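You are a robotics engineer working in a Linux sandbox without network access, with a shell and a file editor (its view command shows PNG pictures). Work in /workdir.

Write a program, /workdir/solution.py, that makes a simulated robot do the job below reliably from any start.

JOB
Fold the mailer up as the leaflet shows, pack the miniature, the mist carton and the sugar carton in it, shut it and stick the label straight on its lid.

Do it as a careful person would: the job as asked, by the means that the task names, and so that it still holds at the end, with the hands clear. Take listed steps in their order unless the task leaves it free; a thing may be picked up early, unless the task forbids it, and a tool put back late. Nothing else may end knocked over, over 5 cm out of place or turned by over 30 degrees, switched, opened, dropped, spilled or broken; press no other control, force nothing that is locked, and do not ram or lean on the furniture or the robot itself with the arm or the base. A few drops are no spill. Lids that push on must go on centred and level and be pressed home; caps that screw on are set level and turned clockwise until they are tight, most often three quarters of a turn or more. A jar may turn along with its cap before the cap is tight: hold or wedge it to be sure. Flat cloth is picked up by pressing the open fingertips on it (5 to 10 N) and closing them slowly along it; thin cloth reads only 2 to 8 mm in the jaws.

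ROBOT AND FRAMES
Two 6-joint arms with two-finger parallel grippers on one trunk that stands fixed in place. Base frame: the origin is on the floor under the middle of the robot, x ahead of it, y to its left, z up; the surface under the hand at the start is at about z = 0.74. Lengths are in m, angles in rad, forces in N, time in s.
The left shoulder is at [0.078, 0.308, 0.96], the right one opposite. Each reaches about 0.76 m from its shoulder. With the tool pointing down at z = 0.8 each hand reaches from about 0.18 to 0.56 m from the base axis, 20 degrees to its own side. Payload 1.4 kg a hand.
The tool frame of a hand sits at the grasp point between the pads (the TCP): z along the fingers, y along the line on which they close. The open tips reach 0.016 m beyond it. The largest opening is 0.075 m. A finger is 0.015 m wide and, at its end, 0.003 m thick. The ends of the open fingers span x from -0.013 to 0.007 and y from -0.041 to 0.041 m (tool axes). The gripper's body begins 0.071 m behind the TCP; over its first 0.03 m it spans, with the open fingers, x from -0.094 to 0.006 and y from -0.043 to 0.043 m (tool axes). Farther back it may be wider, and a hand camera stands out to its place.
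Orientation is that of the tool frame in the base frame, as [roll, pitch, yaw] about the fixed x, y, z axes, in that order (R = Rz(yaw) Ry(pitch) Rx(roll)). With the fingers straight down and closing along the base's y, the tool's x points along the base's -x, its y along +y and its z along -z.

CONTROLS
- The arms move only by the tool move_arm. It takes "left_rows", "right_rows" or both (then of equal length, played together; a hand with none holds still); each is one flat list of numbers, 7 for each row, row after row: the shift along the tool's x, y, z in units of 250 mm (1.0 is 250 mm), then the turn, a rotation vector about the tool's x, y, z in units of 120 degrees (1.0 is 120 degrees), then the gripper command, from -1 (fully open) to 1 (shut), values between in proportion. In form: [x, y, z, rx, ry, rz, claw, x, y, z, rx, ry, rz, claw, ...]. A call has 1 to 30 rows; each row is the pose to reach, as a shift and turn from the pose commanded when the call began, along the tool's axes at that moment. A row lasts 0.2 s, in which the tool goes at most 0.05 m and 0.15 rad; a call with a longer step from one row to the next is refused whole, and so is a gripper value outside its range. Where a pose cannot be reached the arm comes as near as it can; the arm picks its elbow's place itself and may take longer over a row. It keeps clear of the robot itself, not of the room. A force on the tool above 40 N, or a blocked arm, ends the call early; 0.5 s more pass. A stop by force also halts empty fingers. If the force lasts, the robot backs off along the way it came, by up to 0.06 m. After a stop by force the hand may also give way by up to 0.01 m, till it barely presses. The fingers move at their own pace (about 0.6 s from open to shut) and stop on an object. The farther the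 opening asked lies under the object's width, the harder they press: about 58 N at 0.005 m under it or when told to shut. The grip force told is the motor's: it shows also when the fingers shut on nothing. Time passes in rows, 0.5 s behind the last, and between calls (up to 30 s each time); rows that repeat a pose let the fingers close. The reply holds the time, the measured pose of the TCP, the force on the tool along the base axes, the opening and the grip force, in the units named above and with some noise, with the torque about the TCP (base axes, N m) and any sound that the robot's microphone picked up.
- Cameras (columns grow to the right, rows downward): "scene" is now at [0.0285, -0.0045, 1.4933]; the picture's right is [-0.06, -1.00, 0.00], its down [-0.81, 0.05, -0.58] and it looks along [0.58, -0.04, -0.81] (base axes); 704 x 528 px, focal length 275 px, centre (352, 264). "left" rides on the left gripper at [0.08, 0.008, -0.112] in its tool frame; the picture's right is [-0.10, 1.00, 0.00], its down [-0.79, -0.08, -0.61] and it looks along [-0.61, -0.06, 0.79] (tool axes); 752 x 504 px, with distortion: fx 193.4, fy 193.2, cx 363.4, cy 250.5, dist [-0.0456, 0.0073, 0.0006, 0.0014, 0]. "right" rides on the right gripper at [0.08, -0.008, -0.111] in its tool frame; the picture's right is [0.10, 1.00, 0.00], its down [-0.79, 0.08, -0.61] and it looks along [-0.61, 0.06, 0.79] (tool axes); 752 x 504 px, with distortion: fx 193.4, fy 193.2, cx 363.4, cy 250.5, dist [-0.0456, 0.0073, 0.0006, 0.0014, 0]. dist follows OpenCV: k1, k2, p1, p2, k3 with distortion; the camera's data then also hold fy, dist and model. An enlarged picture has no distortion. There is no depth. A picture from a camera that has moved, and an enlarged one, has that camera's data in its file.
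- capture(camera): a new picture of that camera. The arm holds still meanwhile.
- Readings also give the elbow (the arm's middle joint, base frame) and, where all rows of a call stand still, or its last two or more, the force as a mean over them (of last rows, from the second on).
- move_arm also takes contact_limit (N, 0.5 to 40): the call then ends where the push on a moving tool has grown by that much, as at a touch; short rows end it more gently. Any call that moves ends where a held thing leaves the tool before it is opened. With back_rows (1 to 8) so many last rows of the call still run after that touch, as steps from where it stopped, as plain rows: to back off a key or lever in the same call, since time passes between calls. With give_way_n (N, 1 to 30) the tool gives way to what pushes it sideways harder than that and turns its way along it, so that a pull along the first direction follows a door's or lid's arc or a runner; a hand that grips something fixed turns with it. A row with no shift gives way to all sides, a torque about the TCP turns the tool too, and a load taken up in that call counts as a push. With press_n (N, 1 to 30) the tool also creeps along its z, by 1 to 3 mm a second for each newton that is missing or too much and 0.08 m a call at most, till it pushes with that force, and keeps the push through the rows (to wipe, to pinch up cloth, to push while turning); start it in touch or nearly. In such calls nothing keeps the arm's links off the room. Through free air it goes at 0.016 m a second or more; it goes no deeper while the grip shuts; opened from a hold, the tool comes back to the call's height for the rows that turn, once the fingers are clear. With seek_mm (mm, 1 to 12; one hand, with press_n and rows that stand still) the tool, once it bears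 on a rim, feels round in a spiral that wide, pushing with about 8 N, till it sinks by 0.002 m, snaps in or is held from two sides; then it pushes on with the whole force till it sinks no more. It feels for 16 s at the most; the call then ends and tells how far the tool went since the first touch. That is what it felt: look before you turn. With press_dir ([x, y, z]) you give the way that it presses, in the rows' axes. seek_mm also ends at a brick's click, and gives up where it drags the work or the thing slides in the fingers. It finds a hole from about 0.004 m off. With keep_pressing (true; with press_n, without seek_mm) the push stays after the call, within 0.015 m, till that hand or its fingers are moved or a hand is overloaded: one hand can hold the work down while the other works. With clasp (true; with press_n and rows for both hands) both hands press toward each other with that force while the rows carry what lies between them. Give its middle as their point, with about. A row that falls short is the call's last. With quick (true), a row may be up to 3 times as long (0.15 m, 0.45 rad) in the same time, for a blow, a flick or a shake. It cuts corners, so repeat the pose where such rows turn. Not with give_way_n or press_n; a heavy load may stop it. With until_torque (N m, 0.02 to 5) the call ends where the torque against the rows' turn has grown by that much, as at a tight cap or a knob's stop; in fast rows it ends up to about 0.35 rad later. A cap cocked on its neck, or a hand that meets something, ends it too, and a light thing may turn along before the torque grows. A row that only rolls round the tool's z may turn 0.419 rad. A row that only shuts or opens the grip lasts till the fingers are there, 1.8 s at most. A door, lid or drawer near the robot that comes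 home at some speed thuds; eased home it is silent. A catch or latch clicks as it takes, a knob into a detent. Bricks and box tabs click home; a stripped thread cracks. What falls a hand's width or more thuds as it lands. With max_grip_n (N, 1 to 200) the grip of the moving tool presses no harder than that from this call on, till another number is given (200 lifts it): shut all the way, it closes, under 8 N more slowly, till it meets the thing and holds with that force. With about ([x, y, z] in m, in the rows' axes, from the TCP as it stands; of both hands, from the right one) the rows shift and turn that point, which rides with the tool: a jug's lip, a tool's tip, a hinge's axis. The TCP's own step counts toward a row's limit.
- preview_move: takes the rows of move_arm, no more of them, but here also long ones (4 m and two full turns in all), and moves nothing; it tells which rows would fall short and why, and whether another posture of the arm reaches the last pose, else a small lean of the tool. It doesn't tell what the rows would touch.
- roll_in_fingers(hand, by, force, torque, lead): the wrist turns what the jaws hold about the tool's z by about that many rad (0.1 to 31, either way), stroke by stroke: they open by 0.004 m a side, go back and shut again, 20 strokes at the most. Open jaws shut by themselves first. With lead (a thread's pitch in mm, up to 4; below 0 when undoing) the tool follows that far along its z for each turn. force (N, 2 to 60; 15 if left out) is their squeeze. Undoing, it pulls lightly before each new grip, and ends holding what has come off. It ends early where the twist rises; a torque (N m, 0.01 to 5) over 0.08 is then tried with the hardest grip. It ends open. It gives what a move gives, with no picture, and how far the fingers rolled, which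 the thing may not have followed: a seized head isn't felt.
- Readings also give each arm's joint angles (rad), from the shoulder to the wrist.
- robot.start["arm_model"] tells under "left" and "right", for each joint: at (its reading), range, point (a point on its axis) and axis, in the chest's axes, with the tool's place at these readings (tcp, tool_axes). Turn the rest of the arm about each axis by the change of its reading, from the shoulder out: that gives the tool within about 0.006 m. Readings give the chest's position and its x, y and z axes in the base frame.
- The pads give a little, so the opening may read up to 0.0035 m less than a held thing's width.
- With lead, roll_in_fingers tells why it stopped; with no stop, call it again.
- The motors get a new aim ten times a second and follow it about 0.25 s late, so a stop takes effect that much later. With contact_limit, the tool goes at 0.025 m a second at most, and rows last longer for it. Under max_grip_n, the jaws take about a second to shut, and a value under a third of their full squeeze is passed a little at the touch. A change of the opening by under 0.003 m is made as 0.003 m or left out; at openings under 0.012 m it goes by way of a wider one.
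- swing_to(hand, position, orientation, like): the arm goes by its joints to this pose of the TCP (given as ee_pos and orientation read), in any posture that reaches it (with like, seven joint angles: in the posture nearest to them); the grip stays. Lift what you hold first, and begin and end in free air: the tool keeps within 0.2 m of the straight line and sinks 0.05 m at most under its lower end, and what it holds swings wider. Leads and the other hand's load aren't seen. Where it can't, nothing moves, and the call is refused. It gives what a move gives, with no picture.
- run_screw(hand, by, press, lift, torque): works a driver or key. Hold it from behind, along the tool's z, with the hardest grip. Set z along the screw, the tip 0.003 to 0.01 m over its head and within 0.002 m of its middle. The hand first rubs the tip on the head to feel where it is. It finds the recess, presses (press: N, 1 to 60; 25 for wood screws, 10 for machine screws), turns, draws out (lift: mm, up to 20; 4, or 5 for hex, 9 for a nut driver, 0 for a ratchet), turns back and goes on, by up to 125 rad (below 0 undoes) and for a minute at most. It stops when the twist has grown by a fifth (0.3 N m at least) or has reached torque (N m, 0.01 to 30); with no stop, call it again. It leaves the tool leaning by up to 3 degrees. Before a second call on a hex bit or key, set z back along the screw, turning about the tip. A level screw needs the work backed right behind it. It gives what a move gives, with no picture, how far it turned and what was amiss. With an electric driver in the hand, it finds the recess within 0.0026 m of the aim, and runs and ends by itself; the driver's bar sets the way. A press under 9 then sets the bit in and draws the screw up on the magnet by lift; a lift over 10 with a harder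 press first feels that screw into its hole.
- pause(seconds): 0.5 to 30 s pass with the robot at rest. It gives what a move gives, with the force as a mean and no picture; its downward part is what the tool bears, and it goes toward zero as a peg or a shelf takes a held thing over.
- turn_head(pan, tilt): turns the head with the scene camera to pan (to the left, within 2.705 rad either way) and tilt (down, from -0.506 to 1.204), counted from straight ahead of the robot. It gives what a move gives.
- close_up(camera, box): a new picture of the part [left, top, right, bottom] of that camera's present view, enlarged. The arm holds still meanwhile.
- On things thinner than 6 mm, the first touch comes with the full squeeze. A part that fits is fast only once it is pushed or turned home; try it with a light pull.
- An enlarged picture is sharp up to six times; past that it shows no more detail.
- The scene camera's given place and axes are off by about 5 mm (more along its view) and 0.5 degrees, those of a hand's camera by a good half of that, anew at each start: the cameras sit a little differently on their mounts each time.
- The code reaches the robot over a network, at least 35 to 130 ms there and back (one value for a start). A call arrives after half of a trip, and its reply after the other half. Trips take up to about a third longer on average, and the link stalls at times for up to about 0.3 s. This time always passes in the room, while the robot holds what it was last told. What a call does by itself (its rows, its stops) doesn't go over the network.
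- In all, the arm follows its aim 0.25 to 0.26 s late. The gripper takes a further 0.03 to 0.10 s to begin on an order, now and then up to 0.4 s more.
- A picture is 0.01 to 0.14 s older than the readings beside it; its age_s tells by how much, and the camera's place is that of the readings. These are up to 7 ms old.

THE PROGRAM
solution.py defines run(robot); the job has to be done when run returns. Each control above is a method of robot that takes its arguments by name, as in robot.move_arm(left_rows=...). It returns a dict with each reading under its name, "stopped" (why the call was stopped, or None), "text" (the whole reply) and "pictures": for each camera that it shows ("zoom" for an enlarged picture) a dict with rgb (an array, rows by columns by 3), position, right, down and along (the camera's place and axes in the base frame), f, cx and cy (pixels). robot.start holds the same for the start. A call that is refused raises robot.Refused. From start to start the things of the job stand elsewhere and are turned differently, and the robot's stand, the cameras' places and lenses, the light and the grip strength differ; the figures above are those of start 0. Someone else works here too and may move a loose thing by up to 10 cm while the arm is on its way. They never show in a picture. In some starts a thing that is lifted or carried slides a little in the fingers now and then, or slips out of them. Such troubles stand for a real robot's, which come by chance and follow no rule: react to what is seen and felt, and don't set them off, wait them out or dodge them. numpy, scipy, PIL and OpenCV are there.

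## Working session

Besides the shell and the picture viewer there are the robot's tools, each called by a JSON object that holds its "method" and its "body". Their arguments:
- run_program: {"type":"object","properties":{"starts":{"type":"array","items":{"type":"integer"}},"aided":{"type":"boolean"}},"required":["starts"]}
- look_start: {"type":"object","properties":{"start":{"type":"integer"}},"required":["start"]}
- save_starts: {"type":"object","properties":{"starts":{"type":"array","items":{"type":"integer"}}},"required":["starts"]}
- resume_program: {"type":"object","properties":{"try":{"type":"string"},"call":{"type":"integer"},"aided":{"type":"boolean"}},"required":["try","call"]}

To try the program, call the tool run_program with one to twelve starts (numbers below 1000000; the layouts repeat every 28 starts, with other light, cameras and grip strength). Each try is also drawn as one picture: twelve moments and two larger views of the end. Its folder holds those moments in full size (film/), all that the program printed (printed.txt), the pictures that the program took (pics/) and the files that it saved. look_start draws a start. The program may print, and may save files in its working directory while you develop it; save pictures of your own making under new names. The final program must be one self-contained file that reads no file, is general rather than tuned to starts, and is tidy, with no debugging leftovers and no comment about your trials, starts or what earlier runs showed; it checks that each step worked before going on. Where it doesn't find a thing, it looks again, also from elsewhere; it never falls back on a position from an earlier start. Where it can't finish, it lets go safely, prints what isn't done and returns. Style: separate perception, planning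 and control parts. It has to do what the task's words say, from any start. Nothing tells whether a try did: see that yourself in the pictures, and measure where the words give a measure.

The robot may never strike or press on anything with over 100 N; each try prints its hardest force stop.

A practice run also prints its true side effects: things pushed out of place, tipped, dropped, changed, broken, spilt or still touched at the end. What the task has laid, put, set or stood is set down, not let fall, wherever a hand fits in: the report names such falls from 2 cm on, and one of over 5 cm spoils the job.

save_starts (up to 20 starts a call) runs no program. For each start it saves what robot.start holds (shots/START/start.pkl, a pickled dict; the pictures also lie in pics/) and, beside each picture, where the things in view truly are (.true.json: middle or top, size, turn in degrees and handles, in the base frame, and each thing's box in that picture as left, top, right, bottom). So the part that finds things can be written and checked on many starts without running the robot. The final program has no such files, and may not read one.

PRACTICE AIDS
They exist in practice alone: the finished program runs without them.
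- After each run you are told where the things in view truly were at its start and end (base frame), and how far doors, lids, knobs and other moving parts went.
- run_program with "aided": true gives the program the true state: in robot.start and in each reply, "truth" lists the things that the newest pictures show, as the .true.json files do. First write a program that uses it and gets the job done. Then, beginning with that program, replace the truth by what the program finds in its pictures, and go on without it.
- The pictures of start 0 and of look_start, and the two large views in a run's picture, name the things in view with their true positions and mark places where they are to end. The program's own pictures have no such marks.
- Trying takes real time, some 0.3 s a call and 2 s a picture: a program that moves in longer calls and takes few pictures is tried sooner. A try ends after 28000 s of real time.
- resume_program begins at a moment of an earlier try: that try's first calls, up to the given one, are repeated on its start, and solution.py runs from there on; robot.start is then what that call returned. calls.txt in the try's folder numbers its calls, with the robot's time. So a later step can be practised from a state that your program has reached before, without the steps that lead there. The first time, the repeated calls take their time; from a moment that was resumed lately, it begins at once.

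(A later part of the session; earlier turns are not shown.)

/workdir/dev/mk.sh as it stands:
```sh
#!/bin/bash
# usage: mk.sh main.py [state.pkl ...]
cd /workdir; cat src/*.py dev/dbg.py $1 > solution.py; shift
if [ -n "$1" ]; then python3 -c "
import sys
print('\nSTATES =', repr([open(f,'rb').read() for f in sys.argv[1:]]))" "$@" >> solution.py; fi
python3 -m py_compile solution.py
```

```bash
cd /workdir && cat src/32_hand.py src/22_plan.py
```

```text
class Hand:
    """One hand at work. It takes the right hand's poses in the mailer's frame, or its own in a given frame."""

    def __init__(self, job, name, frame=None):
        self.job, self.name, self.frame, self.rig, self.arm = job, name, frame, job.rig, job.rig.arms[name]

    def within(self, frame):
        return Hand(self.job, self.name, frame)

    def placed(self, aim):
        return aim.carried(self.frame) if self.frame else aim.of(self.name).carried(self.job.box.frame)

    @property
    def side(self):
        """The letter that ends the names of the panels on its side."""
        return self.name[0].upper()

    @property
    def aim(self):
        if self.frame:
            return self.arm.aim.carried(self.frame.inverse())
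        return self.arm.aim.carried(self.job.box.frame.inverse()).of(self.name)

    @property
    def clicks(self):
        return self.rig.clicks

    @property
    def lag(self):
        return self.arm.lag

    def holds(self, width):
        """Whether the jaws have stopped on a thing of that width (mm)."""
        return abs(1000 * self.arm.width - width + 1) < 5

    def go(self, *aims, speed=0.12, **options):
        self.rig.move(speed, options, **{self.name: [self.placed(aim) for aim in aims]})

    def reach(self, aim):
        """Go to an aim in free air by a way that touches nothing."""
        self.rig.move(0.2, **{self.name: self.job.obstacles(self.name).route(self.arm.aim.eased, self.placed(aim))})

    def follow(self, aims, most, speed=0.05):
        """Go from aim to aim against what resists, pushing along the way by up to most (N) harder than planned."""
        extra, last = 0., self.arm.aim
        for aim in map(self.placed, aims):
            way, last = unit(aim.tips - last.tips), aim
            for _ in range(3):
                self.rig.move(speed, **{self.name: [aim.pushing(aim.push + extra * way)]})
                extra = np.clip(extra + 0.8 * self.arm.lacking @ way, -1., most)
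                self.job.trace(self, extra, way)  # DEV
                if self.arm.lag @ way < 0.005 or extra == most:
                    break

    def feel(self, touch):
        """Touch the table, and correct the arm's model for the height that the fingertip finds."""
        self.go(touch.shifted(0.005 * UP))
        self.go(touch.pushing(-4 * UP), speed=0.03)
        self.job.note(f'felt {self.arm.lag[2] * 1000:.1f}')
        self.arm.shift(np.clip(self.arm.lag[2], -0.004, 0.004))
        self.go(touch.shifted(0.003 * UP), speed=0.04)

    def settle(self):
        self.rig.settle(self.name)

    def wait(self, seconds):
        self.rig.take(self.rig.robot.pause(seconds=seconds))

    def park(self):
        rest = parked(self.arm.model)
        if np.linalg.norm(self.arm.aim.tips - rest.tips) > 0.02:
            self.within(Frame()).reach(rest.opened(0) if self.name in self.job.held else rest)

    def hover(self, aim):
        """Reach an aim just short of the mailer, and make sure that it is still there."""
        for _ in range(3):
            self.reach(aim)
            self.job.observe()
            if np.linalg.norm(self.aim.tips - aim.tips) < 0.008:
                return
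        raise Trouble('the mailer does not stay in its place')

    def press(self, touch, force):
        """Hold the mailer down."""
        self.hover(touch.shifted(0.02 * UP))
        self.go(touch.shifted(0.008 * UP), touch, touch.pushing(-force * UP), speed=0.04)
        self.rig.brace = self.name

    def lift_off(self):
        self.rig.brace = None
        self.go(self.aim.eased, self.aim.eased.shifted(0.02 * UP), speed=0.06)


class StandIn(Hand):
    """Notes the aims that a motion asks of a hand instead of taking them."""

    def __init__(self, job, name):
        self.job, self.name, self.rig, self.aims = job, name, self, []

    @property
    def aim(self):
        return self.aims[-1]

    @property
    def clicks(self):
        return len(self.aims)

    def holds(self, width):
        return True

    def go(self, *aims, **options):
        self.aims += aims

    def follow(self, aims, most, speed=None):
        self.aims += aims

    def idle(self, *arguments):
        """Nothing to note."""

    reach = hover = feel = go
    lag = np.zeros(3)
    settle = wait = park = idle


class Rehearsal:
    """Goes through a step's motions without the robot to find the room that they take."""

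    def __init__(self, job, step, box):
        self.box, self.skew, self.held = box, job.skew, {}
        hands = [StandIn(self, hand) for hand in HANDS]
        step.motions(*hands)
        aims = {hand.name: [aim.of(hand.name) for aim in hand.aims] for hand in hands}
        self.demands = Demands(aims, box, isinstance(step, Packing), job.models, job.table)

    def observe(self, **expected):
        self.box = self.box.folded(**expected)

    def back_angle(self):
        return self.box.angles['back']

    def lies_flat(self, panel):
        return False

    def label_offset(self, expected):
        return None
    def note(self, *a, **k): pass  # DEV
    def keep(self, *a, **k): pass  # DEV


# ----------------------------------------------------------------------------------------------
# Planning: routes for the hands, places for the mailer and the cartons
# ----------------------------------------------------------------------------------------------

# The balls round a hand that the robot keeps off itself: middle and radius (mm), and whether they move with a finger.
HAND_BALLS = np.array([(1, 0, 6, 28, 1), (-5, 8, -34, 33, 1), (2, 20, -61, 26, 1), (-83, 13, -63, 34, 1),
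                       (-88, 49, -78, 16, 0), (-9, 26, -66, 33, 0), (91, 0, -123, 31, 0), (-46, 0, -185, 44, 0)])
HEADROOM = 0.015          # between a hand at a carton and the mailer
HANDY = vec(0.36, 0.3, TABLE)   # where the left hand takes a carton most easily
WEIGHT, DRAG = 10., 4.6   # the push of a hand that drags the mailer: down and along, N
PLACES = flat(*np.array(list(product(np.arange(0.34, 0.49, 0.0125), np.arange(-0.16, 0.17, 0.02), range(-130, -55, 10)))).T)


def parked(model):
    return Aim(model.tool(inverse(model.hand, Frame([0.24, 0.52 * SIDE[model.hand], 1.0], DOWN))[0]), OPEN)


def body_room(model, tool, width):
    """How far a hand, as the motors read it, is from where the robot stops it before its platform and the arms' feet."""
    middles = HAND_BALLS[:, :3] / 1000 + np.outer(HAND_BALLS[:, 4], width / 2 * BACK)
    x, y, z = np.moveaxis(tool(np.vstack([middles, middles * (1, -1, 1)])), -1, 0)
    platform = np.hypot(np.maximum(x - 0.145, 0), np.maximum(np.abs(z - 0.826) - 0.025, 0))
    foot = np.hypot(x - 0.078, np.abs(y) - 0.308) - 0.042
    return (np.minimum(platform, foot) - np.tile(HAND_BALLS[:, 3], 2) / 1000).min(-1) - model.shyness


def ease(model, aim, frames, table):
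    """How much room an arm has for an aim given in these frames: 1 is plenty, 0 is none."""
    tool = frames @ aim.frame
    q, room = model.solve(tool)
    rooms = [room / 0.15]
    if table:
        rooms.append((table.clearance(tool(hand_hull(round(aim.width * 500)))).min(-1) - 0.006) / 0.025)
        rooms.append((table.clearance(model.wrist_motor(q, tool)) - 0.034) / 0.02)
    told = aim.frame
    if aim.push.any():
        usual = flat(0.41, 0., -90.) if frames.p.ndim > 1 else frames
        q = inverse(model.hand, usual @ aim.frame)[0]
        told = usual.inverse() @ forward(model.hand, q + levers(model.hand, q) @ usual.R @ aim.push / STIFFNESS)
        rooms.append(model.solve(frames @ told)[1] / 0.1)
    margin = 0.0003 * np.linalg.norm(aim.push)
    rooms.append((body_room(model, model.foot(model.x).inverse() @ frames @ told, aim.width) - margin) / 0.022)
    return np.minimum(np.min(rooms, 0), 1.)


def thinned(aims):
    """Those of the aims that differ enough from each other."""
    kept, marks = [], np.zeros((0, 12))
    for aim in aims:
        mark = np.r_[aim.frame(0.1 * np.eye(3)).ravel(), 0.003 * aim.push]
        if np.all(np.abs(marks - mark).max(1) > 0.009):
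            kept, marks = kept + [aim], np.vstack([marks, mark])
    return kept


class Demands:
    """The room that a step takes: the hands' aims and the mailer's shape in the mailer's frame, and whether it fetches a carton."""

    def __init__(self, aims, shape, fetches, models, table):
        self.aims, self.shape, self.models, self.table = {hand: thinned(aims[hand]) for hand in HANDS}, shape, models, table
        self.corners, self.fetches = shape.corners, fetches
        low = [aim.frame(np.vstack(hand_pieces(round(aim.width * 500)))) for hand in HANDS for aim in self.aims[hand]]
        points = np.vstack([shape.points, *low])
        self.footprint = np.unique(np.round(points[points[:, 2] < 0.034] * (100, 100, 0)), axis=0) / 100
        self.costs = self.cost(PLACES)

    def cost(self, frames):
        least = np.minimum(self.table.clearance(frames(self.corners)).min(1) / 0.02,
                           self.table.inside(frames(self.shape.outline('floor'))).min(1) / 0.025)
        least = np.minimum(least, 1.)
        for hand in HANDS:
            for aim in self.aims[hand]:
                left = least > -0.5
                if left.any():
                    least[left] = np.minimum(least[left], ease(self.models[hand], aim, frames[left], self.table))
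        askew = ((frames.p[:, 0] - 0.41) / 0.15) ** 2 + ((frames.p[:, 0] - 0.41) / 0.09) ** 6 + (wrap(frames.yaw + 90) / 70) ** 2
        return 6 * (1 - np.maximum(least, -0.5)) ** 3 + 20 * (least < 0) + askew + 6 * self.fetches * np.maximum(frames.p[:, 1], 0)


def plan_places(here, demands, reluctance):
    """A place for the mailer for each of the coming steps: with room to work, and few moves between them."""
    spots = Frame(np.vstack([PLACES.p, [here.p]]), np.concatenate([PLACES.R, [here.R]]))
    ahead = [np.zeros(len(spots.p))]
    for step in demands[::-1]:
        ahead.insert(0, np.r_[step.costs, step.cost(spots[-1:])] + np.minimum(ahead[0], ahead[0].min() + 1.2))
    places = [here]
    for costs in ahead[:-1]:
        way = np.linalg.norm(spots.p - places[-1].p, axis=1) + np.abs(wrap(spots.yaw - places[-1].yaw)) / 400
        places.append(spots[np.argmin(costs + (way > 1e-6) * (reluctance if len(places) == 1 else 1.) + 2 * way)])
    return places[1:]


def slide_path(box, target, table):
    """Frames that take the mailer to a place, clear of what stands on the table and never far over its edge."""
    points = Mailer(Frame(), box.angles).points[::4]
    middle, turn = points.mean(0) * (1, 1, 0), wrap(target.yaw - box.frame.yaw)
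    first, last = box.frame(middle), target(middle)
    share = np.linspace(0, 1, 4 + int(abs(turn) / 6 + np.linalg.norm(last - first) / 0.02))
    best = (-np.inf, None)
    for bow in [np.zeros(3), *lattice((-0.1, -0.12, 0), (0.1, 0.12, 0), 0.025)]:
        for angle in [turn] + [turn - 360 * np.sign(turn)] * int(abs(turn) > 120):
            x, y, _ = (first + share[:, None] * (last - first) + np.minimum(4 * np.minimum(share, 1 - share), 1)[:, None] * bow).T
            path = flat(x, y, box.frame.yaw + share * angle) @ Frame(-middle)
            room = np.minimum(table.clearance(path(points)).min(1), np.minimum(x - table.front, x - 0.25) - 0.04)
            score = np.mean(np.minimum(room, 0.015) + 3 * np.minimum(room, 0)) - 0.02 * np.linalg.norm(bow) - abs(angle) * 1e-5
            best = max(best, (score, path), key=lambda pair: pair[0])
    return best[1]


def stroke_length(model, aim, path, table):
    """For how many frames of a path a hand can keep an aim; the fraction added tells the room that it has to spare."""
    room = np.min([ease(model, aim, path, table), ease(model, aim.shifted(0.025 * UP), path, table),
                   body_room(model, model.foot(model.x).inverse() @ path @ aim.frame, aim.width) / 0.04,
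                   table.inside(path(aim.tips[None]))[:, 0] / 0.04], 0)
    count = np.argmin(np.r_[room > np.clip(room[0] - 0.1, 0.25, 0.55), False])
    return count + 0.45 * room[:max(count, 1)].min()


def slide_grip(obstacles, touches, path):
    """An aim for each hand, in the mailer's frame, with which they can drag it farthest, and how far that is; or None."""
    options, models = {hand: [] for hand in HANDS}, {hand: obstacles[hand].model for hand in HANDS}
    for hand in HANDS:
        for aim in (touch.of(hand) for touch in touches):
            length = stroke_length(models[hand], aim, path, obstacles[hand].table)
            if length >= 2 and obstacles[hand].clearance(aim.carried(path[0]).shifted(0.02 * UP)) > 0.011:
                options[hand].append((length, aim))

    def merit(pair):
        (a, left), (b, right) = pair
        return min(int(a), int(b)) + 6 * (min(a % 1, 0.3) + min(b % 1, 0.3)) + 4 * min(np.linalg.norm(left.tips - right.tips), 0.3)

    for (a, left), (b, right) in sorted(product(*options.values()), key=merit, reverse=True):
        grip, count = {'left': left, 'right': right}, min(int(a), int(b))
        if np.linalg.norm(left.tips - right.tips) > 0.13:
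            bodies = ([np.vstack(models[hand].parts(models[hand].solve(path[k] @ aim.frame)[0], aim.width))
                       for hand, aim in grip.items()] for k in (0, count // 2, count - 1))
            if all(cKDTree(one).query(two, distance_upper_bound=0.1)[0].min() > 0.05 for one, two in bodies):
                return grip, count
    return None


class Obstacles:
    """What one arm, with what it carries, has to keep clear of."""

    def __init__(self, model, table, points, other_arm, cargo=np.zeros((0, 3))):
        self.model, self.table, self.cargo = model, table, cargo
        self.things, self.other_arm = cKDTree(points), cKDTree(other_arm)

    def clearance(self, aim):
        q, room = self.model.solve(aim.frame)
        body = np.vstack([*self.model.parts(q, aim.width)[1:], aim.frame(self.cargo)])
        return min(self.things.query(body, distance_upper_bound=0.03)[0].min() - 0.002, self.table.clearance(body).min(),
                   self.other_arm.query(body, distance_upper_bound=0.06)[0].min() - 0.02, body[:, 2].min() - TABLE,
                   body_room(self.model, forward(self.model.hand, q), aim.width) + 0.005, 20 * room)

    def headroom(self, aim):
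        """How far all but the fingertips stay from the things on the straight way down to an aim."""
        body = np.vstack(self.model.parts(self.model.solve(aim.frame)[0], aim.width)[1:])
        body = body[body[:, 2] > TABLE + 0.045]
        return min(self.things.query(body + up * UP, distance_upper_bound=0.03)[0].min() for up in np.arange(0, 0.16, 0.02))

    def raised(self, aim, way, height):
        """The straight way out of an aim till the fingertips are that high, as far as the arm reaches."""
        line = [aim]
        for distance in steps(0, max(0., TABLE + height - aim.tips[2]) / max(way[2], 0.5), 0.025):
            if self.model.solve(aim.shifted(distance * way).frame)[1] < 0.04:
                break
            line.append(aim.shifted(distance * way))
        return line

    def swing(self, first, last):
        """The way between two aims on which the joints turn evenly."""
        a, b = (self.model.solve(aim.frame)[0] for aim in (first, last))
        return [Aim(self.model.tool(a + s * (b - a)), first.width + s * (last.width - first.width))
                for s in steps(0, 1, 0.085 / max(np.abs(b - a).max(), 0.085))]

    def route(self, start, target):
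        """Aims that lead from one to another without a touch."""
        ends = [(aim.tips, self.clearance(aim)) for aim in (start, target)]

        def spare(aim):
            return self.clearance(aim) - min(0.022, *(room + 0.25 * np.linalg.norm(aim.tips - tips) - 0.004 for tips, room in ends))

        best = (-0.014, None)
        detours = [[]] + [[Aim(Frame([x, y * SIDE[self.model.hand], z], DOWN), start.width)]
                          for x, y, z in ((0.3, 0.3, 0.93), (0.27, 0.2, 0.97), (0.24, 0.5, 0.97))]
        for detour, height, upright in product(detours, (0, 0.05, 0.09, 0.13, 0.18, 0.24), (True, False)):
            out, into = (self.raised(aim, UP if upright else -aim.frame.R[:, 2], height) for aim in (start, target))
            stops = [out[-1], *detour, into[-1]]
            path = out[1:] + sum(map(self.swing, stops, stops[1:]), []) + into[-2::-1]
            worst = 0.
            for aim in path:
                worst = min(worst, spare(aim))
                if worst <= best[0]:
                    break
            if worst == 0:
                return path
            best = max(best, (worst, path), key=lambda pair: pair[0])
        if best[1] is None:
            if globals().get('WHY'): WHY(self, start, target)  # DEV
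            raise Trouble(f'the {self.model.hand} hand finds no free way')
        return best[1]


def jaw_room(size):
    return min(75., 1000 * size[1] + 24)


def choose_grasp(obstacles, carton, leans=(0, 10, 20, 30, 38)):
    """The carton's frame, turned the way the hand takes it, and the hand's lean; or None."""
    best = (0., None)
    for lean, flip in product(leans, (0, 180)):
        frame = carton.frame @ Frame(R=rz(flip))
        aims = [round_carton(carton.size, lean, jaw_room(carton.size), up) for up in (0, 45)]
        room = min(ease(obstacles.model, aim, frame, obstacles.table) for aim in aims)
        if room > 0.42 and obstacles.headroom(aims[0].carried(frame)) > HEADROOM:
            room = min(room, 0.6, obstacles.clearance(aims[0].carried(frame).shifted(0.006 * UP)) / 0.004 - 1)
            best = max(best, (room - lean / 300, (frame, lean)), key=lambda pair: pair[0])
    return best[1]


def helpful_shifts(obstacles, carton):
    """Shifts of a carton, the best first: it touches nothing, and it can be taken afterwards or at least lies nearer."""
    table, here = obstacles.table, carton.frame.p
    gap = min(0.006, obstacles.things.query(carton.points)[0].min() - 0.001)
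    room = min(0., table.clearance(carton.points).min() - 0.001)
    rated = []
    for length, heading in product((0.04, 0.07, 0.1, 0.15), range(0, 360, 20)):
        shift = length * vec(cos(heading), sin(heading), 0)
        swept = np.vstack([carton.points + s * shift for s in steps(0, 1.1, 0.2)])
        if table.clearance(swept).min() > room and table.inside(here + shift) > 0.03:
            taken = all(choose_grasp(obstacles, Block(Frame(s * shift) @ carton.frame, carton.size)) for s in (1, 0.7))
            merit = 1 - length if taken else np.linalg.norm(HANDY - here) - np.linalg.norm(HANDY - here - shift)
            if merit > 0.025:
                rated.append((merit + (obstacles.things.query(swept, distance_upper_bound=0.01)[0].min() > gap), shift))
    return [shift for _, shift in sorted(rated, key=lambda pair: -pair[0])]


def choose_drag(obstacles, carton):
    """A hand, its touch on a carton that cannot be taken where it lies, and the shift to give it; or None."""
    def room(hand, touch, shift):
        way = flat(*np.outer((0, 0.3, 0.6, 1), shift[:2]).T, np.zeros(4), 0.)
        near = obstacles[hand]
        least = min(ease(near.model, touch.shifted(up * UP), way, near.table).min() for up in (0, 0.025))
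        if least < 0.3 or near.clearance(touch) < 0.01:
            return 0.
        return min(least, *(0.3 * near.headroom(touch.shifted(p)) / HEADROOM for p in np.unique(way.p, axis=0)))

    top = 1000 * carton.frame(carton.size * UP)
    ways = [pose(top, (lean * cos(side), lean * sin(side)), camera) for lean, side, camera in product((15, 35, 55), *[range(0, 360, 45)] * 2)]
    rated = [(room(hand, touch, np.zeros(3)), hand, touch) for touch in ways for hand in HANDS]
    rated = sorted((entry for entry in rated if entry[0] > 0.3), key=lambda entry: -min(entry[0], 0.6))[:40]
    for shift in helpful_shifts(obstacles['left'], carton) if rated else ():
        for _, hand, touch in rated:
            if room(hand, touch, shift) > 0.3:
                return hand, touch, shift
    return None


def within_reach(obstacles, carton):
    return bool(choose_grasp(obstacles['left'], carton) or choose_drag(obstacles, carton))


def place_apart(demands, carton):
    """The place at which the mailer leaves the hands most room at a carton."""
    apart = np.linalg.norm(PLACES(demands.shape.points[::8])[..., :2] - carton.frame.p[:2], axis=-1).min(1)
    clear = demands.table.clearance(PLACES(demands.corners)).min(1) > 0.01
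    return PLACES[np.argmax(clear + np.minimum(apart, 0.2) - 0.001 * demands.costs)]


def free_spot(obstacles, carton, lean, busy, upright):
    """Where a carton held with that lean can be set down off the busy part of the table, if need be for an upright hand; or None."""
    table, model = obstacles.table, obstacles.model
    spots = flat(*np.array(list(product(np.arange(0.2, 0.66, 0.015), np.arange(0.1, 0.66, 0.015), range(0, 360, 30)))).T)
    outline = lattice(carton.size * (-0.5, -0.5, 0), carton.size * (0.5, 0.5, 0), 0.025)
    spots = spots[np.minimum(table.inside(spots(outline)) - 0.008, table.clearance(spots(outline)) - 0.03).min(1) > 0]
    for aim in (round_carton(carton.size, angle, jaw_room(carton.size), up) for angle in {lean, 0 if upright else lean} for up in (0, 45)):
        spots = spots[ease(model, aim, spots, table) > 0.6]
    apart = cKDTree(busy[:, :2]).query(spots(outline)[..., :2], distance_upper_bound=0.045)[0].min(1)
    way = np.linalg.norm(spots.p - carton.frame.p, axis=1) + np.abs(wrap(spots.yaw - carton.frame.yaw)) / 2000
    for k in np.argsort(0.04 * way - np.minimum(apart, 0.04))[:600]:
        aim = round_carton(carton.size, lean, jaw_room(carton.size)).carried(spots[k])
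        if apart[k] > 0.02 and obstacles.clearance(aim.shifted(0.006 * UP)) > 0.008 and obstacles.headroom(aim) > HEADROOM + 0.012:
            return spots[k]
    return None
```

```bash
cd /workdir && sh dev/mk.sh dev/all.py && cat dev/all.py && wc solution.py && ls | head -30 && df -h . | tail -1
```

```text
def run(robot):
    Dev(robot).main()
  2702  15066 128777 solution.py
__pycache__
dev
pics
runs
shots
solution.py
src
start0
/dev/vda        252G   14G   68G  18% /
```

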